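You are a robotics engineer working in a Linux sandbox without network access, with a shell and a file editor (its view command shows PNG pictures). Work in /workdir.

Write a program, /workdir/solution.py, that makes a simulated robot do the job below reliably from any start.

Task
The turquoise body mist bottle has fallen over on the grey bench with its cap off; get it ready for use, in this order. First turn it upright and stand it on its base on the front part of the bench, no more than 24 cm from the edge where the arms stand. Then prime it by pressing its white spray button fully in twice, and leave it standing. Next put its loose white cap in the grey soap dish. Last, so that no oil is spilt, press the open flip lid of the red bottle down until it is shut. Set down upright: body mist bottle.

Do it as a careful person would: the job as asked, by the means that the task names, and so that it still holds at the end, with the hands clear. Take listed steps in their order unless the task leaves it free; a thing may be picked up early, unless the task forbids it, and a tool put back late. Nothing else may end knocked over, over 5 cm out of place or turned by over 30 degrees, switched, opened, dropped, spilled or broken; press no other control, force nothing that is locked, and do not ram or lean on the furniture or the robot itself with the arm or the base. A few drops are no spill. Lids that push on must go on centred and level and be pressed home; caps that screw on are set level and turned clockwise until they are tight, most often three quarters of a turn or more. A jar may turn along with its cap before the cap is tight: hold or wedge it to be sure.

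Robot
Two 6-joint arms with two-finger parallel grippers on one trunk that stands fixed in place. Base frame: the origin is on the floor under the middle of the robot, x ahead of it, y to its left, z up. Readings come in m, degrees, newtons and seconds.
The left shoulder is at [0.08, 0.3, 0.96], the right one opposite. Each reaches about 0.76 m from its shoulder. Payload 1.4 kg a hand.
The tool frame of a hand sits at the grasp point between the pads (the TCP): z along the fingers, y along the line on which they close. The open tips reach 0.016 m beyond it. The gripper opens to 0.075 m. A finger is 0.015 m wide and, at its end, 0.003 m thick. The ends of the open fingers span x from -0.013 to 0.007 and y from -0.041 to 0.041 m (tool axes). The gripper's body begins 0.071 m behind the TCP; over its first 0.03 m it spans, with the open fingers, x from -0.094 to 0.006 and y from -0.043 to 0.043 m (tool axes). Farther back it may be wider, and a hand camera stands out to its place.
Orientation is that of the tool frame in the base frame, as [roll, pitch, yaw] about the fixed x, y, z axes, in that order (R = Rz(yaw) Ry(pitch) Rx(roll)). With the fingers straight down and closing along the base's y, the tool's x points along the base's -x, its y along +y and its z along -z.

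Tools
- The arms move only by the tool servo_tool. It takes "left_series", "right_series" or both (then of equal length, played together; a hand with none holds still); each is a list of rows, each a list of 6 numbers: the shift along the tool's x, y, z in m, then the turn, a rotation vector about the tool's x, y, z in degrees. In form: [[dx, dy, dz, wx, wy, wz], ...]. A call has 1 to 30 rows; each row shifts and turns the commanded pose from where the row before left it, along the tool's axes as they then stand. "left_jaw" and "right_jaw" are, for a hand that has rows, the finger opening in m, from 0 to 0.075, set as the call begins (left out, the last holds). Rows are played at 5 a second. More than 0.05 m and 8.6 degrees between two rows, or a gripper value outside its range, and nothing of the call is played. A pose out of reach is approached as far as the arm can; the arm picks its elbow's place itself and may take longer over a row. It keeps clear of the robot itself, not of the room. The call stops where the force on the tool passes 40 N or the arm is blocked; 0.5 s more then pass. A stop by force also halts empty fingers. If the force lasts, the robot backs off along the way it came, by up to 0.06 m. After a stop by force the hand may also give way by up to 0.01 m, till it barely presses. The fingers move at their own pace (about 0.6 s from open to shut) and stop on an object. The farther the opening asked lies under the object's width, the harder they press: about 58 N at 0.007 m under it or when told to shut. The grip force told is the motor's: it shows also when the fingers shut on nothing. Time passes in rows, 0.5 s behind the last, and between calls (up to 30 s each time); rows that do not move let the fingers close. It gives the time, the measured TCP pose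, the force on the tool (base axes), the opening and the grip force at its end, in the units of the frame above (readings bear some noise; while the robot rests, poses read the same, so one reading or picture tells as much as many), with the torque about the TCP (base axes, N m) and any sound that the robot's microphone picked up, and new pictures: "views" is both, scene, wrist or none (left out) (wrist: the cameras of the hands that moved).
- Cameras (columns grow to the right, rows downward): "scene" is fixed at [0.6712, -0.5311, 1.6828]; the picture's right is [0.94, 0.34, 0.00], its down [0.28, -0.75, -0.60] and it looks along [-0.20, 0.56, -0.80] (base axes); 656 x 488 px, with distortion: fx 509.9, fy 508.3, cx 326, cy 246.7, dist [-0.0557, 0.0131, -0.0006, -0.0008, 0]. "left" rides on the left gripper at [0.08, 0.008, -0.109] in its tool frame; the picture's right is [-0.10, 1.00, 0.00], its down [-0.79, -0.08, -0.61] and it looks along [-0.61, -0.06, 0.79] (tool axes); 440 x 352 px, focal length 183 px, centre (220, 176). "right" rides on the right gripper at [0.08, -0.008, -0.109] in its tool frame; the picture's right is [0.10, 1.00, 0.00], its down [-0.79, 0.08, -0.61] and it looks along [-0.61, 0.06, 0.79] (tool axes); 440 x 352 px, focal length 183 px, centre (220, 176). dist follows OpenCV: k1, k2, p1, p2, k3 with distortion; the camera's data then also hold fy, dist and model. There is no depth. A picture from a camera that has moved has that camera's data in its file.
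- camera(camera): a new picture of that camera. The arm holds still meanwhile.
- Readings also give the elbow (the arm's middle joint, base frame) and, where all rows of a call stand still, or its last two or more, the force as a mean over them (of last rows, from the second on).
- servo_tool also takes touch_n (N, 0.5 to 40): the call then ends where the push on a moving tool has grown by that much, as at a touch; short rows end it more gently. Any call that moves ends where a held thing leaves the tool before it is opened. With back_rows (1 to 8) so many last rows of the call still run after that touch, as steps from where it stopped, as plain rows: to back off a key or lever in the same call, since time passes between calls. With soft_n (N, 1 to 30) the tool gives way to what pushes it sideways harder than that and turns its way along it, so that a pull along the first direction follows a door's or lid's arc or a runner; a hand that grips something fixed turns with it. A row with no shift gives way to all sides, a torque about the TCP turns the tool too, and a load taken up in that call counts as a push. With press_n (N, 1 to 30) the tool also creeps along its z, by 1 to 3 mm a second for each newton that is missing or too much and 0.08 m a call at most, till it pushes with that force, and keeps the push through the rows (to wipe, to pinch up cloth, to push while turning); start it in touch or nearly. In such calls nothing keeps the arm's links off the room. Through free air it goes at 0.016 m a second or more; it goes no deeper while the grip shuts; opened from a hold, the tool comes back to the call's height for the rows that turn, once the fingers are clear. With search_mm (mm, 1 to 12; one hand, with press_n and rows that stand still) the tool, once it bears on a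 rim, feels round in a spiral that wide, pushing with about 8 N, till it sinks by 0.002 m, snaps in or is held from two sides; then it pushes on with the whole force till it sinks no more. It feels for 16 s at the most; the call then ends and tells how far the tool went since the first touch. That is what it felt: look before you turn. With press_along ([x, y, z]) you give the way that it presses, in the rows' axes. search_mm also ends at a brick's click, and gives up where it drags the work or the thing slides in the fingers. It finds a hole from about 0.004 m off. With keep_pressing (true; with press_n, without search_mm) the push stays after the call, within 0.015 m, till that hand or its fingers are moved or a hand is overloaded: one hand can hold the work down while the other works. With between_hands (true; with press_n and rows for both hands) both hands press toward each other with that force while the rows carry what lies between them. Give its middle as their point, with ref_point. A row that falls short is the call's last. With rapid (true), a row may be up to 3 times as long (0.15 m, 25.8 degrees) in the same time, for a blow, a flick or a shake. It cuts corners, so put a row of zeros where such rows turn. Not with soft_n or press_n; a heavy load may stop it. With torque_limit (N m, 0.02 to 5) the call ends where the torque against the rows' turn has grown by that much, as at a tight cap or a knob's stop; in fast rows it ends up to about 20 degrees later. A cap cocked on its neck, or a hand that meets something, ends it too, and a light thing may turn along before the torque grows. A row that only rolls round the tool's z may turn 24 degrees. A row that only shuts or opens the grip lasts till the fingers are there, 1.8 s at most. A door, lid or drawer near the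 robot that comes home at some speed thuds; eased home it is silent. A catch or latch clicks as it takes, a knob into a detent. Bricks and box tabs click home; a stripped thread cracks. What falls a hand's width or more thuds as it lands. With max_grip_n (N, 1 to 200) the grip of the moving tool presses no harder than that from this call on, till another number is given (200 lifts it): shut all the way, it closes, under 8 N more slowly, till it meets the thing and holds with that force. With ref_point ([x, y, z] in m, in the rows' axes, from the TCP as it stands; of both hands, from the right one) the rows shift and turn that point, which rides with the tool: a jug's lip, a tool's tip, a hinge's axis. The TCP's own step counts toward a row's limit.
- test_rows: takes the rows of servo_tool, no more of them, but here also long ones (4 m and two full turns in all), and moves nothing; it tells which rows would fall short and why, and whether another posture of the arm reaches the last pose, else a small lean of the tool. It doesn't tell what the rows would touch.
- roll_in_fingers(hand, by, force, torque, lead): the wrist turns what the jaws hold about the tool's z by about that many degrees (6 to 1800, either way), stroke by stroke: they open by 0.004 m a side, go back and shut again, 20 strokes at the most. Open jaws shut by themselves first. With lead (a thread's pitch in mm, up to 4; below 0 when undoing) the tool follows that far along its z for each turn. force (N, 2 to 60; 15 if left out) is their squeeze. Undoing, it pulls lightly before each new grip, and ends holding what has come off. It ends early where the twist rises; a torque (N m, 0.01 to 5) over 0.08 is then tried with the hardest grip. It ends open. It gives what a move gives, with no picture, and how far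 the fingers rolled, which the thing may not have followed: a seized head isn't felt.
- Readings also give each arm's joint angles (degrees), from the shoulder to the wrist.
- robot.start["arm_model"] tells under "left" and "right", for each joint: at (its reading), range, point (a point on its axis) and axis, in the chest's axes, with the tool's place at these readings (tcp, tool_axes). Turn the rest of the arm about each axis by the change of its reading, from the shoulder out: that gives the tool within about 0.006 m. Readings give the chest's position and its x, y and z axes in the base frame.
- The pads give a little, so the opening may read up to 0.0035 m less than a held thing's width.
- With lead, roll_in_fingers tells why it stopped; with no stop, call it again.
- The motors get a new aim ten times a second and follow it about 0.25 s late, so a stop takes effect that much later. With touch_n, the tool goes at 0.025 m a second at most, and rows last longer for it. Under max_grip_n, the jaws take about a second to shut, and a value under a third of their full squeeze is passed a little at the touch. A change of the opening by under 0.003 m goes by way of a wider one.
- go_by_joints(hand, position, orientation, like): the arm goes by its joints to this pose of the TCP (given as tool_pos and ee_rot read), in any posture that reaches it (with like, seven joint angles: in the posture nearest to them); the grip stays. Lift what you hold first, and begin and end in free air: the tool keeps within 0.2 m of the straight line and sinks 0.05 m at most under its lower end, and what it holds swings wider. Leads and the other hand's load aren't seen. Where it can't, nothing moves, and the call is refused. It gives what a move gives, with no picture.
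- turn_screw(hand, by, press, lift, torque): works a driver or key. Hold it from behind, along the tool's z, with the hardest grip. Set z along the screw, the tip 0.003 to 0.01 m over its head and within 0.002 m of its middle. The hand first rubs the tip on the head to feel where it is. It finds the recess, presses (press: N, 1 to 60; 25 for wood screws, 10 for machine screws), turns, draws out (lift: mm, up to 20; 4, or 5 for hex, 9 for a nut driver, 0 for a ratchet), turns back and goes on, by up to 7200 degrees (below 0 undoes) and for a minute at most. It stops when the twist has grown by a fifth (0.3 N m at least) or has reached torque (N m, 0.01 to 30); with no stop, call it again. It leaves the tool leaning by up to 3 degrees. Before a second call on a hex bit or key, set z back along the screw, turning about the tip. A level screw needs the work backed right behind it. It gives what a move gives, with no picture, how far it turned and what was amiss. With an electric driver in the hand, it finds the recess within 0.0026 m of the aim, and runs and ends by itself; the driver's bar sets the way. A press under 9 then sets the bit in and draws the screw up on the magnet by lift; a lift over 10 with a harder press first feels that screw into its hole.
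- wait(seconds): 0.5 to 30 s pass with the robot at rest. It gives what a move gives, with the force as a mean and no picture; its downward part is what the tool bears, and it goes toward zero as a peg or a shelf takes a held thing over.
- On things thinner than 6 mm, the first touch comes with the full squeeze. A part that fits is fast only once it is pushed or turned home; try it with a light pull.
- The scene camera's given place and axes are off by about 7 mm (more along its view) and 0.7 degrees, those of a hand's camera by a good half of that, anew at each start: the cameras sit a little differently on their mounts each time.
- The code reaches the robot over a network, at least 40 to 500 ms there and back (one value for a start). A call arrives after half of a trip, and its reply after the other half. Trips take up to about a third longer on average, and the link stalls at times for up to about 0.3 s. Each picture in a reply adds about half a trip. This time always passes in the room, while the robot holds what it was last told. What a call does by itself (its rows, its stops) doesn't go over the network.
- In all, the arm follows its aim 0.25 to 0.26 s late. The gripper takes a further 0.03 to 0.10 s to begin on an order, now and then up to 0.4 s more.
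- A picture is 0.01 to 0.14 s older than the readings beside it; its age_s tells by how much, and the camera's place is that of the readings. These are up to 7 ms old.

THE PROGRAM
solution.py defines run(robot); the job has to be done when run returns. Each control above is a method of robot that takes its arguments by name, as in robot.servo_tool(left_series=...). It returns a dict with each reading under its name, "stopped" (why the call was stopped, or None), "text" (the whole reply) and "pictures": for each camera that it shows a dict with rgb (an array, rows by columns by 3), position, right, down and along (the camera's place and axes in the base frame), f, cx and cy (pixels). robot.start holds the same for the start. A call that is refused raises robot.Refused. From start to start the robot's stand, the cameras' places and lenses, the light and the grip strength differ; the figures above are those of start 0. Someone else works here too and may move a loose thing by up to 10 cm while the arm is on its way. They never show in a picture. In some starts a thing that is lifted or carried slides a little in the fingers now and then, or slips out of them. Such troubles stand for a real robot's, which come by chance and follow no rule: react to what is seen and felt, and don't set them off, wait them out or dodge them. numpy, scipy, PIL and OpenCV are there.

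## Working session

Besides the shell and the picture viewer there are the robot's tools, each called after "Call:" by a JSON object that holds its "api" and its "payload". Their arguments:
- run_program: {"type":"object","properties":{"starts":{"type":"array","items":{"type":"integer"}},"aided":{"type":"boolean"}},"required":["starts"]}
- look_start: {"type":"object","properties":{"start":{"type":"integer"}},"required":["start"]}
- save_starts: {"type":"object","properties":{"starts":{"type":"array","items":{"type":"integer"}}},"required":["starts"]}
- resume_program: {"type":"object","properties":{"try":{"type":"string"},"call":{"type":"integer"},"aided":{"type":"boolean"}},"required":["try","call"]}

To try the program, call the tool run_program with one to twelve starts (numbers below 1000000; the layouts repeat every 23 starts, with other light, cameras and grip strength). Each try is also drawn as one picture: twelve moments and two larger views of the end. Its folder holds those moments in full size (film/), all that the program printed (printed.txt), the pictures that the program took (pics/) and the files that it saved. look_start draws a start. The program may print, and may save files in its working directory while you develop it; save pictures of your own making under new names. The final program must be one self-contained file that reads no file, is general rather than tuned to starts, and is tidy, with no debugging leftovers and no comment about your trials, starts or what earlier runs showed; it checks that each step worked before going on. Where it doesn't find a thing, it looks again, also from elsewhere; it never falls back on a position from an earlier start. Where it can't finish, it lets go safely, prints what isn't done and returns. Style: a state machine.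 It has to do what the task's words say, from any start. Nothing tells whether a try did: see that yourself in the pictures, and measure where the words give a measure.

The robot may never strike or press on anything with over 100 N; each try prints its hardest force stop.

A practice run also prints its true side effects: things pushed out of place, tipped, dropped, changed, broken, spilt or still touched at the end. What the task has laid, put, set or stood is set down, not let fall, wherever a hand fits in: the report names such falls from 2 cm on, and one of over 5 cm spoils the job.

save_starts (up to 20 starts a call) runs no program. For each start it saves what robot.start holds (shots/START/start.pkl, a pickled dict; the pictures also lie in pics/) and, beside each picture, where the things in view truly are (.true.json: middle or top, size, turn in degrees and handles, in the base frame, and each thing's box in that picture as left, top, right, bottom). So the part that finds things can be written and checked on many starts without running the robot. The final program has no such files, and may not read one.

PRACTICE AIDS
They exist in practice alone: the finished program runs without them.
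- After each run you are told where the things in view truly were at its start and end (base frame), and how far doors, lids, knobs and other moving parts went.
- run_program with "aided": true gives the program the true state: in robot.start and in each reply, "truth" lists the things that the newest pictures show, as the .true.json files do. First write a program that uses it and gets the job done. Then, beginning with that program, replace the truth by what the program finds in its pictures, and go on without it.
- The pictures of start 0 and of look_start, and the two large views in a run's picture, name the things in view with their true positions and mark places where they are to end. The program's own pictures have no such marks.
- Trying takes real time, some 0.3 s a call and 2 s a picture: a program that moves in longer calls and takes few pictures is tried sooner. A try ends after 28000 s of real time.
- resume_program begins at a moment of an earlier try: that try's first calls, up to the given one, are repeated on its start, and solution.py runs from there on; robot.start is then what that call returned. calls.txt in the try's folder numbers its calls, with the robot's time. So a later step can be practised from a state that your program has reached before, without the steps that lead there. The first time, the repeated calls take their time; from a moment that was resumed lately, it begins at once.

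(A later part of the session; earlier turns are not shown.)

Call:
{"api": "run_program", "payload": {"starts": [16,19,51,52,53,55,56,57,58,60,62,63], "aided": true}}

```text
start 16: the program ran to its end; ended at 287 s after 124 calls; force stops 0; side effects: none; picture: runs/031_start16/film.png
truly, at the start (base frame, m): body mist bottle middle [0.599, 0.23, 0.872], turned -90.0 degrees; bench front top [0.648, 0.0, 0.85], turned -180.0 degrees; body mist spray button middle [0.506, 0.23, 0.872], slid to -0.0 (shut 0.0, open 0.005); spray cap middle [0.62, -0.11, 0.874], turned -180.0 degrees; soap dish middle [0.72, -0.2, 0.862], turned -180.0 degrees; hair oil flip lid middle [0.72, 0.003, 1.031], turned to 60.0 degrees (shut 0.0, open 150.0); soap sliver middle [0.72, -0.2, 0.863], turned -174.0 degrees; hair oil bottle middle [0.72, -0.01, 0.932], turned 0.0 degrees
truly, at the end (base frame, m): body mist bottle middle [0.59, 0.244, 0.931], turned 7.0 degrees; bench front top [0.648, 0.0, 0.85], turned -180.0 degrees; body mist spray button middle [0.59, 0.244, 1.024], slid to -0.0 (shut 0.0, open 0.005); spray cap middle [0.723, -0.198, 0.89], turned 180.0 degrees; soap dish middle [0.72, -0.2, 0.862], turned -180.0 degrees; hair oil flip lid middle [0.72, -0.01, 1.02], turned to -0.0 degrees (shut 0.0, open 150.0); soap sliver middle [0.723, -0.199, 0.863], turned -174.0 degrees
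truly, parts that move: body mist spray button slides from 0 (shut) to 5 (open) mm: -0 at the start, -0 to 5 on the way, -0 at the end; hair oil flip lid turns from 0 (shut) to 150 (open) degrees: 60 at the start, -0 to 60 on the way, -0 at the end; top bench drawer slides from 0 (shut) to 475 (open) mm: -0 at the start, -0 to -0 on the way, -0 at the end; second bench drawer slides from 0 (shut) to 475 (open) mm: 0 at the start, 0 to 0 on the way, 0 at the end; conditioner pump slides from 0 (shut) to 14 (open) mm: -0 at the start, -0 to -0 on the way, -0 at the end
shut_lid: the red bottle is not where it was seen
The job is done.

start 19: the program ran to its end; ended at 245 s after 110 calls; force stops 0; side effects: none; picture: runs/031_start19/film.png
truly, at the start (base frame, m): body mist bottle middle [0.599, 0.23, 0.872], turned -90.0 degrees; bench front top [0.648, 0.0, 0.85], turned -180.0 degrees; body mist spray button middle [0.506, 0.23, 0.872], slid to -0.0 (shut 0.0, open 0.005); spray cap middle [0.62, -0.11, 0.874], turned -180.0 degrees; soap dish middle [0.72, -0.2, 0.862], turned -180.0 degrees; hair oil flip lid middle [0.72, 0.003, 1.031], turned to 60.0 degrees (shut 0.0, open 150.0); soap sliver middle [0.72, -0.2, 0.863], turned -174.0 degrees; hair oil bottle middle [0.72, -0.01, 0.932], turned 0.0 degrees
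truly, at the end (base frame, m): body mist bottle middle [0.596, 0.332, 0.931], turned 151.0 degrees; bench front top [0.648, 0.0, 0.85], turned -180.0 degrees; body mist spray button middle [0.596, 0.332, 1.024], slid to -0.0 (shut 0.0, open 0.005); spray cap middle [0.72, -0.197, 0.89], turned 180.0 degrees; soap dish middle [0.72, -0.2, 0.862], turned -180.0 degrees; hair oil flip lid middle [0.72, -0.01, 1.02], turned to -0.0 degrees (shut 0.0, open 150.0); soap sliver middle [0.724, -0.199, 0.863], turned -174.0 degrees
truly, parts that move: body mist spray button slides from 0 (shut) to 5 (open) mm: -0 at the start, -0 to 4.5 on the way, -0 at the end; hair oil flip lid turns from 0 (shut) to 150 (open) degrees: 60 at the start, -0 to 60 on the way, -0 at the end; top bench drawer slides from 0 (shut) to 475 (open) mm: -0 at the start, -0 to -0 on the way, -0 at the end; second bench drawer slides from 0 (shut) to 475 (open) mm: 0 at the start, 0 to 0 on the way, 0 at the end; conditioner pump slides from 0 (shut) to 14 (open) mm: -0 at the start, -0 to -0 on the way, -0 at the end; left bench cupboard door turns from 0 (shut) to 108 (open) degrees: 0 at the start, 0 to 0 on the way, 0 at the end
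The job is done.

start 51: the program ran to its end; ended at 228 s after 106 calls; force stops 0; side effects: none; picture: runs/031_start51/film.png
truly, at the start (base frame, m): body mist bottle middle [0.549, 0.23, 0.872], turned -90.0 degrees; bench front top [0.598, 0.0, 0.85], turned -180.0 degrees; body mist spray button middle [0.456, 0.23, 0.872], slid to -0.0 (shut 0.0, open 0.005); spray cap middle [0.57, -0.11, 0.874], turned -180.0 degrees; soap dish middle [0.67, -0.2, 0.862], turned -180.0 degrees; hair oil flip lid middle [0.67, 0.003, 1.031], turned to 60.0 degrees (shut 0.0, open 150.0); soap sliver middle [0.67, -0.2, 0.863], turned -174.0 degrees; hair oil bottle middle [0.67, -0.01, 0.932], turned 0.0 degrees; top bench drawer middle [0.727, 0.502, 0.729], slid to -0.0 (shut 0.0, open 0.475)
truly, at the end (base frame, m): body mist bottle middle [0.539, 0.324, 0.931], turned 152.0 degrees; bench front top [0.598, 0.0, 0.85], turned -180.0 degrees; body mist spray button middle [0.539, 0.324, 1.024], slid to -0.0 (shut 0.0, open 0.005); spray cap middle [0.677, -0.198, 0.89], turned 170.0 degrees; soap dish middle [0.67, -0.2, 0.862], turned 180.0 degrees; hair oil flip lid middle [0.67, -0.01, 1.02], turned to -0.0 degrees (shut 0.0, open 150.0); soap sliver middle [0.673, -0.199, 0.863], turned -174.0 degrees
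truly, parts that move: body mist spray button slides from 0 (shut) to 5 (open) mm: -0 at the start, -0 to 5 on the way, -0 at the end; hair oil flip lid turns from 0 (shut) to 150 (open) degrees: 60 at the start, -0 to 60 on the way, -0 at the end; top bench drawer slides from 0 (shut) to 475 (open) mm: -0 at the start, -0 to -0 on the way, -0 at the end; second bench drawer slides from 0 (shut) to 475 (open) mm: 0 at the start, 0 to 0 on the way, 0 at the end; conditioner pump slides from 0 (shut) to 14 (open) mm: -0 at the start, -0 to -0 on the way, -0 at the end; left bench cupboard door turns from 0 (shut) to 108 (open) degrees: 0 at the start, 0 to 0 on the way, 0 at the end
The job is done.

start 52: the program ran to its end; ended at 283 s after 123 calls; force stops 0; side effects: none; picture: runs/031_start52/film.png
truly, at the start (base frame, m): body mist bottle middle [0.549, 0.18, 0.872], turned -90.0 degrees; bench front top [0.598, -0.05, 0.85], turned -180.0 degrees; body mist spray button middle [0.456, 0.18, 0.872], slid to -0.0 (shut 0.0, open 0.005); spray cap middle [0.57, -0.16, 0.874], turned -180.0 degrees; soap dish middle [0.67, -0.25, 0.862], turned -180.0 degrees; hair oil flip lid middle [0.67, -0.047, 1.031], turned to 60.0 degrees (shut 0.0, open 150.0); soap sliver middle [0.67, -0.25, 0.863], turned -174.0 degrees; hair oil bottle middle [0.67, -0.06, 0.932], turned 0.0 degrees; top bench drawer middle [0.727, 0.452, 0.729], slid to -0.0 (shut 0.0, open 0.475); rolled towel middle [0.619, -0.385, 0.513], turned -87.0 degrees
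truly, at the end (base frame, m): body mist bottle middle [0.542, 0.328, 0.931], turned -155.0 degrees; bench front top [0.598, -0.05, 0.85], turned -180.0 degrees; body mist spray button middle [0.542, 0.328, 1.024], slid to -0.0 (shut 0.0, open 0.005); spray cap middle [0.674, -0.245, 0.89], turned 179.0 degrees; soap dish middle [0.67, -0.25, 0.862], turned -180.0 degrees; hair oil flip lid middle [0.67, -0.06, 1.02], turned to -0.0 degrees (shut 0.0, open 150.0); soap sliver middle [0.674, -0.25, 0.863], turned -174.0 degrees; hair oil bottle middle [0.67, -0.06, 0.932], turned 0.0 degrees
truly, parts that move: body mist spray button slides from 0 (shut) to 5 (open) mm: -0 at the start, -0 to 5 on the way, -0 at the end; hair oil flip lid turns from 0 (shut) to 150 (open) degrees: 60 at the start, -0 to 60 on the way, -0 at the end; top bench drawer slides from 0 (shut) to 475 (open) mm: -0 at the start, -0 to -0 on the way, -0 at the end; second bench drawer slides from 0 (shut) to 475 (open) mm: 0 at the start, 0 to 0 on the way, 0 at the end; third bench drawer slides from 0 (shut) to 475 (open) mm: 0 at the start, 0 to 0 on the way, 0 at the end; conditioner pump slides from 0 (shut) to 14 (open) mm: -0 at the start, -0 to -0 on the way, -0 at the end
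place_mist: the left arm was stopped: stopped in row 19 (left hand): the held thing left the tool; the commanded pose is now the measured one
The job is done.

start 53: the program ran to its end; ended at 241 s after 107 calls; force stops 0; side effects: none; picture: runs/031_start53/film.png
truly, at the start (base frame, m): body mist bottle middle [0.599, 0.23, 0.872], turned -90.0 degrees; bench front top [0.648, 0.0, 0.85], turned -180.0 degrees; body mist spray button middle [0.506, 0.23, 0.872], slid to -0.0 (shut 0.0, open 0.005); spray cap middle [0.62, -0.11, 0.874], turned -180.0 degrees; soap dish middle [0.72, -0.2, 0.862], turned -180.0 degrees; hair oil flip lid middle [0.72, 0.003, 1.031], turned to 60.0 degrees (shut 0.0, open 150.0); soap sliver middle [0.72, -0.2, 0.863], turned -174.0 degrees; hair oil bottle middle [0.72, -0.01, 0.932], turned 0.0 degrees
truly, at the end (base frame, m): body mist bottle middle [0.593, 0.333, 0.931], turned 150.0 degrees; bench front top [0.648, 0.0, 0.85], turned -180.0 degrees; body mist spray button middle [0.593, 0.333, 1.024], slid to -0.0 (shut 0.0, open 0.005); spray cap middle [0.724, -0.201, 0.89], turned 168.0 degrees; soap dish middle [0.72, -0.2, 0.862], turned 180.0 degrees; hair oil flip lid middle [0.72, -0.01, 1.02], turned to -0.0 degrees (shut 0.0, open 150.0); soap sliver middle [0.726, -0.199, 0.863], turned -174.0 degrees
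truly, parts that move: body mist spray button slides from 0 (shut) to 5 (open) mm: -0 at the start, -0 to 5 on the way, -0 at the end; hair oil flip lid turns from 0 (shut) to 150 (open) degrees: 60 at the start, -0 to 60 on the way, -0 at the end; top bench drawer slides from 0 (shut) to 475 (open) mm: -0 at the start, -0 to -0 on the way, -0 at the end; second bench drawer slides from 0 (shut) to 475 (open) mm: 0 at the start, 0 to 0 on the way, 0 at the end; conditioner pump slides from 0 (shut) to 14 (open) mm: -0 at the start, -0 to -0 on the way, -0 at the end; left bench cupboard door turns from 0 (shut) to 108 (open) degrees: 0 at the start, 0 to 0 on the way, 0 at the end
The job is done.

start 55: the program ran to its end; ended at 251 s after 105 calls; force stops 0; side effects: none; picture: runs/031_start55/film.png
truly, at the start (base frame, m): body mist bottle middle [0.549, 0.18, 0.872], turned -90.0 degrees; bench front top [0.598, -0.05, 0.85], turned -180.0 degrees; body mist spray button middle [0.456, 0.18, 0.872], slid to -0.0 (shut 0.0, open 0.005); spray cap middle [0.57, -0.16, 0.874], turned -180.0 degrees; soap dish middle [0.67, -0.25, 0.862], turned -180.0 degrees; hair oil flip lid middle [0.67, -0.047, 1.031], turned to 60.0 degrees (shut 0.0, open 150.0); soap sliver middle [0.67, -0.25, 0.863], turned -174.0 degrees; hair oil bottle middle [0.67, -0.06, 0.932], turned 0.0 degrees; top bench drawer middle [0.727, 0.452, 0.729], slid to -0.0 (shut 0.0, open 0.475); rolled towel middle [0.619, -0.385, 0.513], turned -87.0 degrees
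truly, at the end (base frame, m): body mist bottle middle [0.543, 0.267, 0.931], turned 11.0 degrees; bench front top [0.598, -0.05, 0.85], turned -180.0 degrees; body mist spray button middle [0.543, 0.267, 1.024], slid to -0.0 (shut 0.0, open 0.005); spray cap middle [0.677, -0.248, 0.89], turned -179.0 degrees; soap dish middle [0.67, -0.25, 0.862], turned 180.0 degrees; hair oil flip lid middle [0.67, -0.06, 1.02], turned to -0.0 degrees (shut 0.0, open 150.0); soap sliver middle [0.674, -0.25, 0.863], turned -174.0 degrees; hair oil bottle middle [0.67, -0.06, 0.932], turned 0.0 degrees
truly, parts that move: body mist spray button slides from 0 (shut) to 5 (open) mm: -0 at the start, -0 to 5 on the way, -0 at the end; hair oil flip lid turns from 0 (shut) to 150 (open) degrees: 60 at the start, -0 to 60 on the way, -0 at the end; top bench drawer slides from 0 (shut) to 475 (open) mm: -0 at the start, -0 to -0 on the way, -0 at the end; second bench drawer slides from 0 (shut) to 475 (open) mm: 0 at the start, 0 to 0 on the way, 0 at the end; conditioner pump slides from 0 (shut) to 14 (open) mm: -0 at the start, -0 to -0 on the way, -0 at the end
The job is done.

start 56: the program ran to its end; ended at 229 s after 102 calls; force stops 0; side effects: none; picture: runs/031_start56/film.png
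truly, at the start (base frame, m): body mist bottle middle [0.599, 0.23, 0.872], turned -90.0 degrees; bench front top [0.648, 0.0, 0.85], turned -180.0 degrees; body mist spray button middle [0.506, 0.23, 0.872], slid to -0.0 (shut 0.0, open 0.005); spray cap middle [0.62, -0.11, 0.874], turned -180.0 degrees; soap dish middle [0.72, -0.2, 0.862], turned -180.0 degrees; hair oil flip lid middle [0.72, 0.003, 1.031], turned to 60.0 degrees (shut 0.0, open 150.0); soap sliver middle [0.72, -0.2, 0.863], turned -174.0 degrees; hair oil bottle middle [0.72, -0.01, 0.932], turned 0.0 degrees
truly, at the end (base frame, m): body mist bottle middle [0.592, 0.265, 0.931], turned 141.0 degrees; bench front top [0.648, 0.0, 0.85], turned -180.0 degrees; body mist spray button middle [0.592, 0.265, 1.024], slid to -0.0 (shut 0.0, open 0.005); spray cap middle [0.718, -0.195, 0.89], turned 180.0 degrees; soap dish middle [0.72, -0.2, 0.862], turned 180.0 degrees; hair oil flip lid middle [0.72, -0.01, 1.02], turned to -0.0 degrees (shut 0.0, open 150.0); soap sliver middle [0.721, -0.2, 0.863], turned -174.0 degrees
truly, parts that move: body mist spray button slides from 0 (shut) to 5 (open) mm: -0 at the start, -0 to 5 on the way, -0 at the end; hair oil flip lid turns from 0 (shut) to 150 (open) degrees: 60 at the start, -0 to 60 on the way, -0 at the end; top bench drawer slides from 0 (shut) to 475 (open) mm: -0 at the start, -0 to -0 on the way, -0 at the end; second bench drawer slides from 0 (shut) to 475 (open) mm: 0 at the start, 0 to 0 on the way, 0 at the end; conditioner pump slides from 0 (shut) to 14 (open) mm: -0 at the start, -0 to -0 on the way, -0 at the end
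The job is done.

start 57: the program ran to its end; ended at 232 s after 104 calls; force stops 0; side effects: none; picture: runs/031_start57/film.png
truly, at the start (base frame, m): body mist bottle middle [0.549, 0.23, 0.872], turned -90.0 degrees; bench front top [0.598, 0.0, 0.85], turned -180.0 degrees; body mist spray button middle [0.456, 0.23, 0.872], slid to -0.0 (shut 0.0, open 0.005); spray cap middle [0.57, -0.11, 0.874], turned -180.0 degrees; soap dish middle [0.67, -0.2, 0.862], turned -180.0 degrees; hair oil flip lid middle [0.67, 0.003, 1.031], turned to 60.0 degrees (shut 0.0, open 150.0); soap sliver middle [0.67, -0.2, 0.863], turned -174.0 degrees; hair oil bottle middle [0.67, -0.01, 0.932], turned 0.0 degrees; top bench drawer middle [0.727, 0.502, 0.729], slid to -0.0 (shut 0.0, open 0.475)
truly, at the end (base frame, m): body mist bottle middle [0.544, 0.324, 0.931], turned 150.0 degrees; bench front top [0.598, 0.0, 0.85], turned -180.0 degrees; body mist spray button middle [0.544, 0.324, 1.024], slid to -0.0 (shut 0.0, open 0.005); spray cap middle [0.68, -0.198, 0.89], turned 169.0 degrees; soap dish middle [0.67, -0.2, 0.862], turned 180.0 degrees; hair oil flip lid middle [0.67, -0.01, 1.02], turned to -0.0 degrees (shut 0.0, open 150.0); soap sliver middle [0.674, -0.199, 0.863], turned -174.0 degrees
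truly, parts that move: body mist spray button slides from 0 (shut) to 5 (open) mm: -0 at the start, -0 to 5 on the way, -0 at the end; hair oil flip lid turns from 0 (shut) to 150 (open) degrees: 60 at the start, -0 to 60 on the way, -0 at the end; top bench drawer slides from 0 (shut) to 475 (open) mm: -0 at the start, -0 to -0 on the way, -0 at the end; second bench drawer slides from 0 (shut) to 475 (open) mm: 0 at the start, 0 to 0 on the way, 0 at the end; conditioner pump slides from 0 (shut) to 14 (open) mm: -0 at the start, -0 to -0 on the way, -0 at the end; left bench cupboard door turns from 0 (shut) to 108 (open) degrees: 0 at the start, 0 to 0 on the way, 0 at the end
The job is done.

start 58: the program ran to its end; ended at 237 s after 103 calls; force stops 0; side effects: none; picture: runs/031_start58/film.png
truly, at the start (base frame, m): body mist bottle middle [0.549, 0.18, 0.872], turned -90.0 degrees; bench front top [0.598, -0.05, 0.85], turned -180.0 degrees; body mist spray button middle [0.456, 0.18, 0.872], slid to -0.0 (shut 0.0, open 0.005); spray cap middle [0.57, -0.16, 0.874], turned -180.0 degrees; soap dish middle [0.67, -0.25, 0.862], turned -180.0 degrees; hair oil flip lid middle [0.67, -0.047, 1.031], turned to 60.0 degrees (shut 0.0, open 150.0); soap sliver middle [0.67, -0.25, 0.863], turned -174.0 degrees; hair oil bottle middle [0.67, -0.06, 0.932], turned 0.0 degrees; top bench drawer middle [0.727, 0.452, 0.729], slid to -0.0 (shut 0.0, open 0.475); rolled towel middle [0.619, -0.385, 0.513], turned -87.0 degrees
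truly, at the end (base frame, m): body mist bottle middle [0.539, 0.274, 0.931], turned 11.0 degrees; bench front top [0.598, -0.05, 0.85], turned -180.0 degrees; body mist spray button middle [0.539, 0.274, 1.024], slid to -0.0 (shut 0.0, open 0.005); spray cap middle [0.677, -0.247, 0.89], turned 170.0 degrees; soap dish middle [0.67, -0.25, 0.862], turned 180.0 degrees; hair oil flip lid middle [0.67, -0.06, 1.02], turned to -0.0 degrees (shut 0.0, open 150.0); soap sliver middle [0.674, -0.25, 0.863], turned -174.0 degrees; hair oil bottle middle [0.67, -0.06, 0.932], turned 0.0 degrees
truly, parts that move: body mist spray button slides from 0 (shut) to 5 (open) mm: -0 at the start, -0 to 5 on the way, -0 at the end; hair oil flip lid turns from 0 (shut) to 150 (open) degrees: 60 at the start, -0 to 60 on the way, -0 at the end; top bench drawer slides from 0 (shut) to 475 (open) mm: -0 at the start, -0 to -0 on the way, -0 at the end; second bench drawer slides from 0 (shut) to 475 (open) mm: 0 at the start, 0 to 0 on the way, 0 at the end; conditioner pump slides from 0 (shut) to 14 (open) mm: -0 at the start, -0 to -0 on the way, -0 at the end; left bench cupboard door turns from 0 (shut) to 108 (open) degrees: 0 at the start, 0 to 0 on the way, 0 at the end
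The job is done.

start 60: the program ran to its end; ended at 222 s after 102 calls; force stops 0; side effects: none; picture: runs/031_start60/film.png
truly, at the start (base frame, m): body mist bottle middle [0.549, 0.23, 0.872], turned -90.0 degrees; bench front top [0.598, 0.0, 0.85], turned -180.0 degrees; body mist spray button middle [0.456, 0.23, 0.872], slid to -0.0 (shut 0.0, open 0.005); spray cap middle [0.57, -0.11, 0.874], turned -180.0 degrees; soap dish middle [0.67, -0.2, 0.862], turned -180.0 degrees; hair oil flip lid middle [0.67, 0.003, 1.031], turned to 60.0 degrees (shut 0.0, open 150.0); soap sliver middle [0.67, -0.2, 0.863], turned -174.0 degrees; hair oil bottle middle [0.67, -0.01, 0.932], turned 0.0 degrees; top bench drawer middle [0.727, 0.502, 0.729], slid to -0.0 (shut 0.0, open 0.475)
truly, at the end (base frame, m): body mist bottle middle [0.545, 0.271, 0.931], turned 10.0 degrees; bench front top [0.598, 0.0, 0.85], turned -180.0 degrees; body mist spray button middle [0.545, 0.271, 1.024], slid to -0.0 (shut 0.0, open 0.005); spray cap middle [0.668, -0.199, 0.89], turned 169.0 degrees; soap dish middle [0.67, -0.2, 0.862], turned 180.0 degrees; hair oil flip lid middle [0.67, -0.01, 1.02], turned to -0.0 degrees (shut 0.0, open 150.0); soap sliver middle [0.672, -0.2, 0.863], turned -174.0 degrees
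truly, parts that move: body mist spray button slides from 0 (shut) to 5 (open) mm: -0 at the start, -0 to 5 on the way, -0 at the end; hair oil flip lid turns from 0 (shut) to 150 (open) degrees: 60 at the start, -0 to 60 on the way, -0 at the end; top bench drawer slides from 0 (shut) to 475 (open) mm: -0 at the start, -0 to -0 on the way, -0 at the end; second bench drawer slides from 0 (shut) to 475 (open) mm: 0 at the start, 0 to 0 on the way, 0 at the end; conditioner pump slides from 0 (shut) to 14 (open) mm: -0 at the start, -0 to -0 on the way, -0 at the end; left bench cupboard door turns from 0 (shut) to 108 (open) degrees: 0 at the start, 0 to 0 on the way, 0 at the end
The job is done.

start 62: the program ran to its end; ended at 256 s after 107 calls; force stops 0; side effects: none; picture: runs/031_start62/film.png
truly, at the start (base frame, m): body mist bottle middle [0.599, 0.23, 0.872], turned -90.0 degrees; bench front top [0.648, 0.0, 0.85], turned -180.0 degrees; body mist spray button middle [0.506, 0.23, 0.872], slid to -0.0 (shut 0.0, open 0.005); spray cap middle [0.62, -0.11, 0.874], turned -180.0 degrees; soap dish middle [0.72, -0.2, 0.862], turned -180.0 degrees; hair oil flip lid middle [0.72, 0.003, 1.031], turned to 60.0 degrees (shut 0.0, open 150.0); soap sliver middle [0.72, -0.2, 0.863], turned -174.0 degrees; hair oil bottle middle [0.72, -0.01, 0.932], turned 0.0 degrees
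truly, at the end (base frame, m): body mist bottle middle [0.596, 0.337, 0.931], turned -16.0 degrees; bench front top [0.648, 0.0, 0.85], turned -180.0 degrees; body mist spray button middle [0.596, 0.337, 1.024], slid to -0.0 (shut 0.0, open 0.005); spray cap middle [0.721, -0.199, 0.89], turned 179.0 degrees; soap dish middle [0.72, -0.2, 0.862], turned 180.0 degrees; hair oil flip lid middle [0.72, -0.01, 1.02], turned to -0.0 degrees (shut 0.0, open 150.0); soap sliver middle [0.724, -0.199, 0.863], turned -174.0 degrees
truly, parts that move: body mist spray button slides from 0 (shut) to 5 (open) mm: -0 at the start, -0 to 5 on the way, -0 at the end; hair oil flip lid turns from 0 (shut) to 150 (open) degrees: 60 at the start, -0 to 60 on the way, -0 at the end; top bench drawer slides from 0 (shut) to 475 (open) mm: -0 at the start, -0 to -0 on the way, -0 at the end; second bench drawer slides from 0 (shut) to 475 (open) mm: 0 at the start, 0 to 0 on the way, 0 at the end; conditioner pump slides from 0 (shut) to 14 (open) mm: -0 at the start, -0 to -0 on the way, -0 at the end; left bench cupboard door turns from 0 (shut) to 108 (open) degrees: 0 at the start, 0 to 0 on the way, 0 at the end
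The job is done.

start 63: the program ran to its end; ended at 231 s after 109 calls; force stops 0; side effects: none; picture: runs/031_start63/film.png
truly, at the start (base frame, m): body mist bottle middle [0.549, 0.23, 0.872], turned -90.0 degrees; bench front top [0.598, 0.0, 0.85], turned -180.0 degrees; body mist spray button middle [0.456, 0.23, 0.872], slid to -0.0 (shut 0.0, open 0.005); spray cap middle [0.57, -0.11, 0.874], turned -180.0 degrees; soap dish middle [0.67, -0.2, 0.862], turned -180.0 degrees; hair oil flip lid middle [0.67, 0.003, 1.031], turned to 60.0 degrees (shut 0.0, open 150.0); soap sliver middle [0.67, -0.2, 0.863], turned -174.0 degrees; hair oil bottle middle [0.67, -0.01, 0.932], turned 0.0 degrees; top bench drawer middle [0.727, 0.502, 0.729], slid to -0.0 (shut 0.0, open 0.475)
truly, at the end (base frame, m): body mist bottle middle [0.54, 0.27, 0.931], turned 11.0 degrees; bench front top [0.598, 0.0, 0.85], turned -180.0 degrees; body mist spray button middle [0.54, 0.27, 1.024], slid to -0.0 (shut 0.0, open 0.005); spray cap middle [0.673, -0.196, 0.89], turned 170.0 degrees; soap dish middle [0.67, -0.2, 0.862], turned 180.0 degrees; hair oil flip lid middle [0.67, -0.01, 1.02], turned to -0.0 degrees (shut 0.0, open 150.0); soap sliver middle [0.674, -0.199, 0.863], turned -174.0 degrees
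truly, parts that move: body mist spray button slides from 0 (shut) to 5 (open) mm: -0 at the start, -0 to 5 on the way, -0 at the end; hair oil flip lid turns from 0 (shut) to 150 (open) degrees: 60 at the start, -0 to 60 on the way, -0 at the end; top bench drawer slides from 0 (shut) to 475 (open) mm: -0 at the start, -0 to -0 on the way, -0 at the end; second bench drawer slides from 0 (shut) to 475 (open) mm: 0 at the start, 0 to 0 on the way, 0 at the end; conditioner pump slides from 0 (shut) to 14 (open) mm: -0 at the start, -0 to -0 on the way, -0 at the end; left bench cupboard door turns from 0 (shut) to 108 (open) degrees: 0 at the start, 0 to 0 on the way, 0 at the end
The job is done.
```

```bash
cd /workdir; ls; wc -l dev/p*.py; python3 sm.py 031 2>&1 | head -120
```

```text
crops.py
dev
dev_bak1
dev_bak2
dev_bak3
dg.sh
mont.py
pics
pr.sh
runs
shots
sm.py
solution.py
start0
tmp
   17 dev/p0_head.py
   84 dev/p1_geo.py
  325 dev/p2_view.py
  246 dev/p3_things.py
  326 dev/p4_arm.py
  360 dev/p5_plan.py
  458 dev/p6_job.py
 1816 total
031_start16 body  rel t3->t0 d[4, 1, -1]; spray rel t1->t4 d[-1, 1, 0] | cap-dish [3, 2, 28] | btn 0.5 3.1c 5.0 | -0.0 3.1c 5.0 | mt 3 | lid 57 50^ 14^ 10 -0c -0 -0 rt 1 | minsup 0.35
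031_start19 body  rel t2->t0 d[2, 2, -1]; spray rel t1->t4 d[-2, 1, -1] | cap-dish [0, 3, 28] | btn -0.0 3.0c 4.5 | 0.6 2.7c 4.5 | mt 3 | lid 60 60 58 52 50 44 25^ 18 -0c -0 -0^ rt 1 | minsup 0.53
031_start51 body  rel t2->t0 d[1, 2, -1]; spray rel t2->t1 d[2, 1, 0] | cap-dish [7, 2, 28] | btn -0.0 3.3c 5.0 | 0.6 2.5c 5.0 | mt 1 | lid 60 60 58 52 43 37 34 10^ -0c -0 -0 rt 1 | minsup 0.53
031_start52 body  rel t0->t0 d[0, 0, 0]; spray rel t3->t6 d[0, 4, 0] | cap-dish [4, 5, 28] | btn 0.7 3.1c 5.0 | 0.1 2.5c 5.0 | mt 1 | lid 60 60 60 58 51 41 32 23 16 -0c -0 -0 rt 0 | minsup 0.57
031_start53 body  rel t4->t0 d[1, -5, -1]; spray rel t2->t3 d[0, -2, 0] | cap-dish [4, -1, 28] | btn 0.4 3.1c 5.0 | 0.0 2.8c 4.9 | mt 1 | lid 60 60 60 59 52 46 34 19^ -0c -0 -0 rt 1 | minsup 0.53
031_start55 body  rel t5->t0 d[6, 4, -1]; spray rel t2->t1 d[2, 1, 0] | cap-dish [7, 2, 28] | btn 0.2 2.5c 5.0 | 0.3 2.8c 5.0 | mt 1 | lid 60 60 60 60 58 54 46 41 34 24 -0c -0 -0 rt 0 | minsup 0.52
031_start56 body  rel t2->t0 d[4, -1, -1]; spray rel t0->t6 d[-1, 3, 0] | cap-dish [-2, 5, 28] | btn -0.0 2.5c 5.0 | 0.6 2.8c 5.0 | mt 1 | lid 60 59 52 40 31 24 -0c -0 -0 rt 0 | minsup 0.57
031_start57 body  rel t4->t0 d[1, -4, -1]; spray rel t3->t2 d[3, -1, 0] | cap-dish [10, 2, 28] | btn 0.6 3.3c 5.0 | -0.0 3.0c 5.0 | mt 0 | lid 60 60 58 53 44 31 22 8^ -0c -0 -0 rt 1 | minsup 0.52
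031_start58 body  rel t0->t0 d[0, -1, 0]; spray rel t2->t4 d[2, 1, 0] | cap-dish [7, 3, 28] | btn -0.0 2.6c 5.0 | 0.5 2.3 4.7c 5.0 | mt 0 | lid 60 59 53 44 34 30 -0c -0 -0 rt 0 | minsup 0.46
031_start60 body  rel t2->t0 d[0, -2, 0]; spray rel t4->t1 d[-1, 1, -1] | cap-dish [-2, 1, 28] | btn 0.1 3.1c 5.0 | 0.5 2.9c 5.0 | mt 1 | lid 60 60 47 38 33 10 -0c -0 -0 rt 0 | minsup 0.57
031_start62 body  rel t8->t0 d[9, 6, -2]; spray rel t1->t1 d[0, 0, 0] | cap-dish [1, 1, 28] | btn 1.3 3.2c 5.0 | 0.3 2.5c 5.0 | mt 1 | lid 60 55 19^^^^ -0c -0 -0 rt 4 | minsup 0.21
031_start63 body  rel t4->t0 d[5, 2, -1]; spray rel t1->t5 d[-1, 2, 0] | cap-dish [3, 4, 28] | btn 0.0 2.5c 5.0 | 0.3 2.6c 5.0 | mt 0 | lid 60 60 60 54 46 39 27 13 -0c -0 -0 rt 0 | minsup 0.48
```

```bash
cd /workdir; cat dev/p6_job.py
```

```text
# ---------------------------------------------------------------- the job

PARK = (0.34, 0.33, 0.93, 0, 5, 0)      # x, y, z, azimuth, tilt and roll of the left hand
LOOKOUTS = [(0.46, 0.18, 1.10, -8, 30, 0), (0.62, 0.06, 1.15, -25, 60, 100),
            (0.64, 0.28, 1.15, -10, 65, -100)]
FRONT_DEPTH = 0.24
MOST_TRIES = 7
MOST_SETBACKS = 14

# A thing in a hand: how it was seen before, its pose in the tool frame, and the state that
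# brings it where it is to go.
Load = namedtuple("Load", "arm sighting hold state")


class Job:
    """The state machine. Each state is a method that returns the next state."""

    def __init__(self, robot):
        self.robot = robot
        self.arms = [Arm(robot, side) for side in ("left", "right")]
        self.room = Room()
        self.fresh = set()
        self.busy = set()
        self.load = None
        self.tries = Counter()
        self.cap_places = []
        self.setbacks = 0
        self.standing = False
        self.presses = 0
        self.cap_released = False
        self.cap_in_dish = False
        self.lid_shut = False

    # ------------------------------------------------------------ looking

    def scene_view(self):
        """A new picture from the scene camera, shifted like all else that is known."""
        picture = self.robot.camera(camera="scene")["pictures"]["scene"]
        return View(picture, camera_frame(picture).shifted(self.room.offset), level=self.room.level)

    def believes(self, sighting, loose):
        """Whether a sighting is clear, on the bench, and not one that has twice led nowhere."""
        thing, middle = sighting.thing, middle_of(sighting)
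        in_vain = sum(norm(middle - place) < 0.035 for place in self.cap_places) if thing is CAP else 0
        return (merit(sighting) >= thing.sure and sighting.seen > 0.75 * loose
                and middle[0] > self.room.edge - 0.015 and in_vain < 2)

    def find(self, view, thing, loose):
        """Search a picture for a thing and note it if it is found."""
        if thing is CAP:
            white = [arm.chain.balls(arm.q, arm.gap)[-11:] for arm in self.arms]
            white += [placed(seen.thing.balls, seen.pose) + [0, 0, 0, 0.005 * (seen.thing is MIST)]
                      for seen in self.room.things.values() if seen.thing is MIST or seen.thing is OIL]
            view = view.without(np.concatenate(white))
        for sighting in search(view, thing, loose):
            if self.believes(sighting, loose):
                self.room.things[thing.name] = sighting
                self.fresh.add(thing.name)
                return sighting
        return None

    def find_all(self, view, things, loose):
        return all([self.find(view, thing, loose) for thing in things])

    def survey(self):
        """Note all that the scene camera sees."""
        if self.room.edge is not None:
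            self.room.shift(-self.room.offset)
        view = self.scene_view()
        self.fresh.clear()
        self.room.edge = self.room.edge or find_edge(view)
        for arm in self.arms:
            self.room.edge = self.room.edge or find_edge(arm.view())
        if self.room.edge is None:
            raise Setback("the bench's edge is not seen")
        self.room.note_clutter(view)
        self.find_all(view, (MIST, OIL, DISH, CAP), False)

    def look_round(self, *things):
        """Look from other places until one picture shows these things; tell whether one did."""
        for station, arm in product(LOOKOUTS, self.arms):
            self.travel(arm, self.station(arm, station))
            found = self.find_all(arm.view(), things, True)
            found = found or self.find_all(self.scene_view(), things, False)
            self.park(arm)
            if found:
                return True
        return False

    def need(self, thing):
        """A fresh sighting of a thing, from other places if the survey had none."""
        if thing.name not in self.fresh and not self.look_round(thing):
            self.cap_places.clear()
            raise Setback(f"the {thing.name} is not seen")
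        return self.room.things[thing.name]

    def first_look(self, view, thing):
        """Place a thing against a hand's fingers, though it may have been moved since it was seen."""
        sighting, least = track(view, self.room.things[thing.name], 0.04), thing.likely
        if merit(sighting) < least:
            if self.find(self.scene_view(), thing, False):
                least -= 0.08
            sighting = track(view, self.room.things[thing.name], 0.06)
        if thing is CAP and not is_upright(sighting):   # from afar, a standing cap may look so too
            stood = ORIGIN.shifted(middle_of(sighting) - CAP_RADIUS * UP)
            other = track(view, sighting._replace(stance=CAP.stances[0], pose=stood), 0.04)
            sighting = max(sighting, other, key=merit)
        return self.accept(sighting, least)

    def look_again(self, view, thing, reach):
        """Place a thing anew against a hand's fingers; it has to be where it was."""
        before = self.room.things[thing.name]
        sighting = track(view, before, reach)
        self.accept(sighting, thing.likely - 0.1 * (apart(sighting, before) < 0.007))
        if angle_between(sighting.pose.R[:, 2], before.pose.R[:, 2]) > 12:
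            raise Setback(f"the {thing.name} has been moved")
        return sighting

    def accept(self, sighting, least):
        """Note a hand's sighting if it has this merit, and shift all else that is known with it."""
        thing, before = sighting.thing, self.room.things[sighting.thing.name]
        if merit(sighting) < least:
            self.find(self.scene_view(), thing, False)
            raise Setback(f"the {thing.name} is not where it was seen")
        alike = sighting.stance.tilt == before.stance.tilt
        self.room.shift((middle_of(sighting) - middle_of(before)) * [1, 1, alike])
        self.room.things[thing.name] = sighting
        return sighting

    # ------------------------------------------------------------ moving

    @staticmethod
    def station(arm, place):
        x, y, z, azimuth, tilt, roll = place
        side = 1 if arm.side == "left" else -1
        return Pose(np.array([x, side * y, z]), tool_axes(side * azimuth, tilt, side * roll))

    def travel(self, arm, pose, jaw=None):
        """Take an empty hand to a pose by a clear way."""
        self.busy.add(arm)
        others = [other.chain.balls(other.q, other.gap) for other in self.arms if other is not arm]
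        obstacles = np.concatenate([self.room.obstacles()] + others)
        path = route(arm, arm.chain.angles(pose), self.room, obstacles, max(arm.gap, jaw or 0.0))
        arm.follow(path, jaw=jaw, max_grip_n=200)

    def park(self, arm):
        self.travel(arm, self.station(arm, PARK))
        self.busy.remove(arm)

    def approach(self, thing, planner):
        """Bring a hand before a thing, planning anew from what that hand sees; return the plan."""
        sighting, looker = self.need(thing), None
        for _ in range(4):
            plan = planner(sighting)
            arm, standoff = plan.arm, aimed(plan, sighting, 0.0)
            miss = arm.pose.inverse() @ standoff
            if arm is looker and norm(miss.p) < 0.05 and np.degrees(norm(rotvec(miss.R))) < 16:
                return plan
            for other in self.busy - {arm}:
                self.park(other)
            self.travel(arm, standoff, plan.jaw)
            sighting, looker = self.first_look(arm.view(), thing), arm
        raise Setback(f"no hand comes to rest before the {thing.name}")

    def close_in(self, plan, thing):
        """Go from the standoff to the planned pose, with a look on the way; return the sighting."""
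        arm, sighting = plan.arm, self.room.things[thing.name]
        for start, end in ((0.1, 0.55), (0.55, 1.0)):
            if end == 1.0:
                sighting = self.look_again(arm.view(), thing, 0.015)
            if norm(aimed(plan, sighting, start).p - arm.pose.p) > 0.012 * (1.1 - start):
                arm.glide(aimed(plan, sighting, start), jaw=plan.jaw)
            arm.glide(aimed(plan, sighting, end), 0.008, jaw=plan.jaw)
        return sighting

    def take(self, thing, choices, state):
        """Grip and lift a thing for one of these kinds of goals; return the state that follows."""
        plan = self.approach(thing, lambda seen: plan_pick(self.arms, seen, choices, self.room))
        arm, sighting = plan.arm, self.close_in(plan, thing)
        arm.settle(aimed(plan, sighting, 1.0), arm.pose.R[:, 2], 0.003)
        self.load = Load(arm, sighting, squeezed(sighting.pose, arm.pose), state)
        arm.grip(0.0, 200 if thing is MIST else 15)
        self.check_grip()
        lifted = arm.pose.shifted(0.025 * UP)
        arm.glide(lifted, 0.008)
        arm.settle(lifted, UP, 0.012)
        self.check_grip()
        return state

    def holds(self):
        return self.load and abs(self.load.arm.gap + 0.001 - 2 * self.load.sighting.thing.radius) < 0.005

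    def check_grip(self):
        if not self.holds():
            raise Setback(f"the {self.load.sighting.thing.name} is not between the fingers")

    def check_hold(self, view):
        """See how the load now sits in the fingers."""
        arm, sighting, hold, _ = self.load
        seen = track_held(view, sighting._replace(pose=arm.pose @ hold), arm.pose)
        if seen.support > 0.42 and seen.seen > 0.25:
            self.load = self.load._replace(hold=arm.pose.inverse() @ seen.pose)

    def carry(self, choices):
        """Bring the load over a goal of the first list that has one in reach; return that goal."""
        arm, sighting, hold, _ = self.load
        for goals in choices:
            plan = delivery(arm, arm.q, sighting.thing, hold, goals, self.room)
            if plan:
                arm.follow(plan[1])
                self.check_grip()
                return plan[0]
        raise Setback(f"there is no way to set the {sighting.thing.name} down as it is held")

    def lower_onto(self, goal, start, step):
        """Lower the load from this height over its goal until it bears on something."""
        arm, sighting, hold, _ = self.load
        over = (goal @ hold.inverse()).shifted(start * UP)
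        arm.glide(over, 0.006)
        arm.settle(over, -UP, step / 2)
        if not arm.lower(start + 0.04, step):
            raise Setback(f"the {sighting.thing.name} finds nothing to rest on")
        self.check_grip()

    def let_go(self):
        arm, sighting, hold, _ = self.load
        thing, pose = sighting.thing, arm.pose @ hold
        stance = thing.stances[0 if pose.R[2, 2] > 0.7 else 1]
        self.room.things[thing.name] = sighting._replace(pose=pose, stance=stance)
        arm.grip(max(release_jaw(thing, pose), min(WIDE_OPEN, arm.gap + 0.012)))
        self.load = None
        arm.draw_back(withdrawn(arm.pose).p - arm.pose.p)

    # ------------------------------------------------------------ states

    def begin(self):
        """Draw both hands back from the bench, out of the scene camera's way."""
        for arm in self.arms:
            arm.anchor()
            arm.glide(self.station(arm, PARK), 0.02)
        return self.review

    def review(self):
        """Look over the bench and choose the first step that is not done."""
        for arm in list(self.busy):
            self.park(arm)
        if self.setbacks > MOST_SETBACKS:
            return None
        self.survey()
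        bottle = self.need(MIST)
        depth = bottle.pose.p[0] - self.room.edge
        self.standing = is_upright(bottle) and depth < FRONT_DEPTH - 2 * MIST_RADIUS
        if not self.standing:
            self.presses = 0
        if self.cap_released:
            self.check_cap()
        steps = [step for step, done, _ in self.steps() if not done]
        if not steps:
            return None
        self.tries[steps[0].__name__] += 1
        return steps[0] if self.tries[steps[0].__name__] <= MOST_TRIES else None

    def check_cap(self):
        """The cap that was let go in the dish is held to be there unless it is seen elsewhere."""
        if CAP.name in self.fresh or not self.cap_in_dish and self.look_round(DISH, CAP):
            self.cap_in_dish = is_in_dish(self.room.things[CAP.name], self.room.things[DISH.name])
        elif not self.cap_in_dish:
            print("The cap was let go in the soap dish, but no camera makes it out there.")
            self.cap_in_dish = True

    def pick_mist(self):
        return self.take(MIST, (standing_goals, lying_goals), self.place_mist)

    def place_mist(self):
        """Stand the bottle up or, where this hold does not allow it, lay it where a better one will."""
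        arm, taken = self.load.arm, self.load.sighting
        # The bottle rested level: the lean that it was seen with is the error of the hand's readings.
        skew = taken.pose.R @ levelled(taken).R.T
        goal = self.carry([(cost, Pose(pose.p, skew @ pose.R)) for cost, pose in goals(arm, self.room)]
                          for goals in (standing_goals, lying_goals))
        self.check_hold(arm.view())
        self.lower_onto(goal, 0.022, 0.005)
        self.check_hold(arm.view())
        if angle_between((arm.pose @ self.load.hold).R[:, 2], goal.R[:, 2]) > 8:
            raise Setback("the body mist bottle has swung in the fingers")
        self.let_go()
        return self.review

    def prime(self):
        plan = self.approach(MIST, lambda bottle: plan_press(self.arms, bottle, self.room))
        self.close_in(plan, MIST)
        arm, misses = plan.arm, 0
        while self.presses < 2:
            if self.touch_button(arm):
                self.press_button(arm)
                self.presses += 1
            elif (misses := misses + 1) > 2:
                raise Setback("the fingers do not come down on the middle of the spray button")
            arm.draw_back(PRESS_WAIT * UP)
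        arm.draw_back(0.01 * UP - 0.04 * arm.pose.R[:, 2])
        return self.review

    def touch_button(self, arm):
        """Lay the fingertips on the button; tell whether they are near enough to its middle."""
        button = self.look_again(arm.view(), MIST, 0.012).pose.at(MIST_HEIGHT * UP)
        R = arm.chain.pose(arm.goal).R
        touch = Pose(button - R @ FINGERTIP, R)
        arm.glide(touch.shifted(0.007 * UP), 0.003)
        arm.settle(touch.shifted(0.007 * UP), -UP)
        arm.glide(touch, 0.002, free=False)
        return norm((arm.pose.at(FINGERTIP) - button)[:2]) < 0.0025

    @staticmethod
    def press_button(arm):
        """Press the button under the fingertips until it clicks, then on to the end of its travel.

        The hand's drift is taken back after each push, so that the bottle does not lean.
        """
        rest, aim, clicks, start = arm.aim, arm.aim, arm.clicks, arm.pose.at(FINGERTIP)
        try:
            for before, force in ((0.0, 6.0), (6.0, 11.0), (11.0, 13.5)):
                drift = arm.push(aim, np.linspace(before, force, 4)[1:]) - start
                if norm(drift) > 0.018:
                    raise Setback("the fingers missed the spray button")
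                aim = arm.chain.angles(arm.chain.pose(aim).shifted(drift * [-0.7, -0.7, 0]))
                if arm.clicks > clicks:
                    break
            last = min(PRESS_FORCE, MOST_LEAD / arm.chain.give(aim))
            stroke = np.interp(range(1, 11), (0, 4, 7, 10), (force, PRESS_FORCE, PRESS_FORCE, last))
            depth = (start - arm.push(aim, stroke))[2]
            if arm.clicks == clicks or not 0.005 < depth < 0.022:
                raise Setback("the spray button did not go fully in")
        finally:
            arm.play([rest])

    def pick_cap(self):
        self.need(DISH)
        self.cap_places.append(middle_of(self.need(CAP)))
        return self.take(CAP, [dish_goals], self.place_cap)

    def place_cap(self):
        """Set the cap on the very middle of the rounded soap."""
        arm = self.load.arm
        goal = self.carry([dish_goals(arm, self.room)])
        offset = goal.p - self.room.things[DISH.name].pose.at(SOAP_TOP * UP)
        view = arm.view()
        soap = soap_top(view, self.first_look(view, DISH))
        self.check_hold(view)
        held = arm.pose @ self.load.hold
        # The dish is level: the lean that it is seen with is the error of the hand's readings.
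        way = turn_between(soap.R[:, 2], UP) @ (soap.p - held.p) + offset
        swung = angle_between(held.R[:, 2], goal.R[:, 2]) > 8
        self.lower_onto(Pose(held.p + way, goal.R if swung else held.R), 0.01, 0.0035)
        arm.relax()
        self.cap_released = True
        self.let_go()
        return self.review

    def shut_lid(self):
        plan = self.approach(OIL, lambda bottle: plan_lid(self.arms, bottle, self.room))
        self.close_in(plan, OIL)
        arm, view, clicks = plan.arm, plan.arm.view(), plan.arm.clicks
        opening, bottle = lid_opening(view, self.look_again(view, OIL, 0.012).pose)
        if opening > 70:
            raise Setback("the lid is open too far to be pressed down")
        R = arm.chain.pose(arm.goal).R
        arc = [Pose(bottle.at(point) - R @ UNDERSIDE, R) for point in lid_path(opening)]
        self.fold_lid(arm, arc, bottle, hinge_seen(view, bottle))
        home = self.press_lid(arm, clicks, arc[-1].p[2])
        arm.draw_back(0.025 * UP)
        arm.draw_back(-0.04 * R[:, 2])
        self.lid_shut = home and lid_opening(arm.view(), bottle)[0] <= 10
        return self.review

    @staticmethod
    def fold_lid(arm, arc, bottle, hinge):
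        """Lay the fingers on the lid's top corner and follow its arc in short stages.

        A push from the side would tip the light bottle sooner than it folds the lid. So after each
        stage the fingers shift against any lean of the bottle, and press more if they stay behind.
        """
        arm.glide(arc[0].shifted(0.011 * UP), 0.003)
        arm.settle(arc[0].shifted(0.011 * UP), -UP)
        arm.glide(arc[0].shifted(0.001 * UP), 0.002, free=False)
        clicks, across, shift = arm.clicks, bottle.R[:, 1], -0.003 * UP
        for stage in [arc[k:k + 2] for k in range(1, len(arc), 2)] + 2 * [arc[-1:]]:
            arm.trace([pose.shifted(shift) for pose in stage])
            if arm.clicks > clicks:
                return
            lean = (hinge_seen(arm.view(), bottle) - hinge) @ across
            if abs(lean) > 0.016:
                arm.glide(arm.pose.shifted(-lean * across), 0.003, free=False)
                raise Setback("the red bottle leans instead of its lid")
            behind = arm.pose.p[2] - stage[-1].p[2]
            shift = shift - (lean - np.clip(lean, -0.002, 0.002)) * across
            shift = shift - np.clip(0.7 * behind, -0.002, 0.004) * UP

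    @staticmethod
    def press_lid(arm, clicks, height):
        """Press on the lid until it has clicked or bears the whole force; tell whether it did."""
        rest, force, home = arm.aim, 0.0, False
        while not home and arm.pose.p[2] > height - 0.01:
            arm.push(rest, force + np.array([0.25, 0.5, 0.75]))
            force += 0.75
            home = arm.clicks > clicks or force >= LID_FORCE
        arm.push(rest, np.linspace(force, 0.0, 5)[1:])
        return home

    def recover(self):
        """Try again with a load that is still held, or put it back; else draw the hands back."""
        if self.load:
            self.load.arm.play([self.load.arm.aim] * 5)
        if self.load and self.load.arm.gap > 0.005:
            self.tries["delivery"] += 1
            if not self.holds() or self.tries["delivery"] % 3 == 0 or self.setbacks > MOST_SETBACKS:
                return self.put_back
            self.load.arm.draw_back(0.02 * UP)
            return self.load.state
        self.load = None
        for arm in self.busy:
            arm.draw_back(0.025 * UP - 0.04 * arm.pose.R[:, 2])
        return self.review

    def put_back(self):
        """Set the load down where it was taken, or else where it is."""
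        arm, sighting, hold, _ = self.load
        plan = delivery(arm, arm.q, sighting.thing, hold, [(0.0, sighting.pose)], self.room)
        if plan and self.holds():
            arm.follow(plan[1])
        arm.lower(0.3, 0.005)
        self.let_go()
        return self.review

    def after_setback(self):
        self.setbacks += 1
        return self.recover if self.setbacks <= MOST_SETBACKS + 4 else None

    def steps(self):
        """The job's steps in their order: the state that begins each, whether it is done, its name."""
        return [(self.pick_mist, self.standing, "standing the body mist bottle at the front"),
                (self.prime, self.presses >= 2, "priming it"),
                (self.pick_cap, self.cap_in_dish, "putting its cap in the soap dish"),
                (self.shut_lid, self.lid_shut, "shutting the red bottle's lid")]


def run(robot):
    job = Job(robot)
    state = job.begin
    while state:
        try:
            state = state()
        except Exception as trouble:    # whatever it is, a held thing must still be set down
            print(f"{state.__name__}: {trouble}")
            state = job.after_setback()
    undone = [name for _, done, name in job.steps() if not done]
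    print("Not done: " + "; ".join(undone) + "." if undone else "The job is done.")
```

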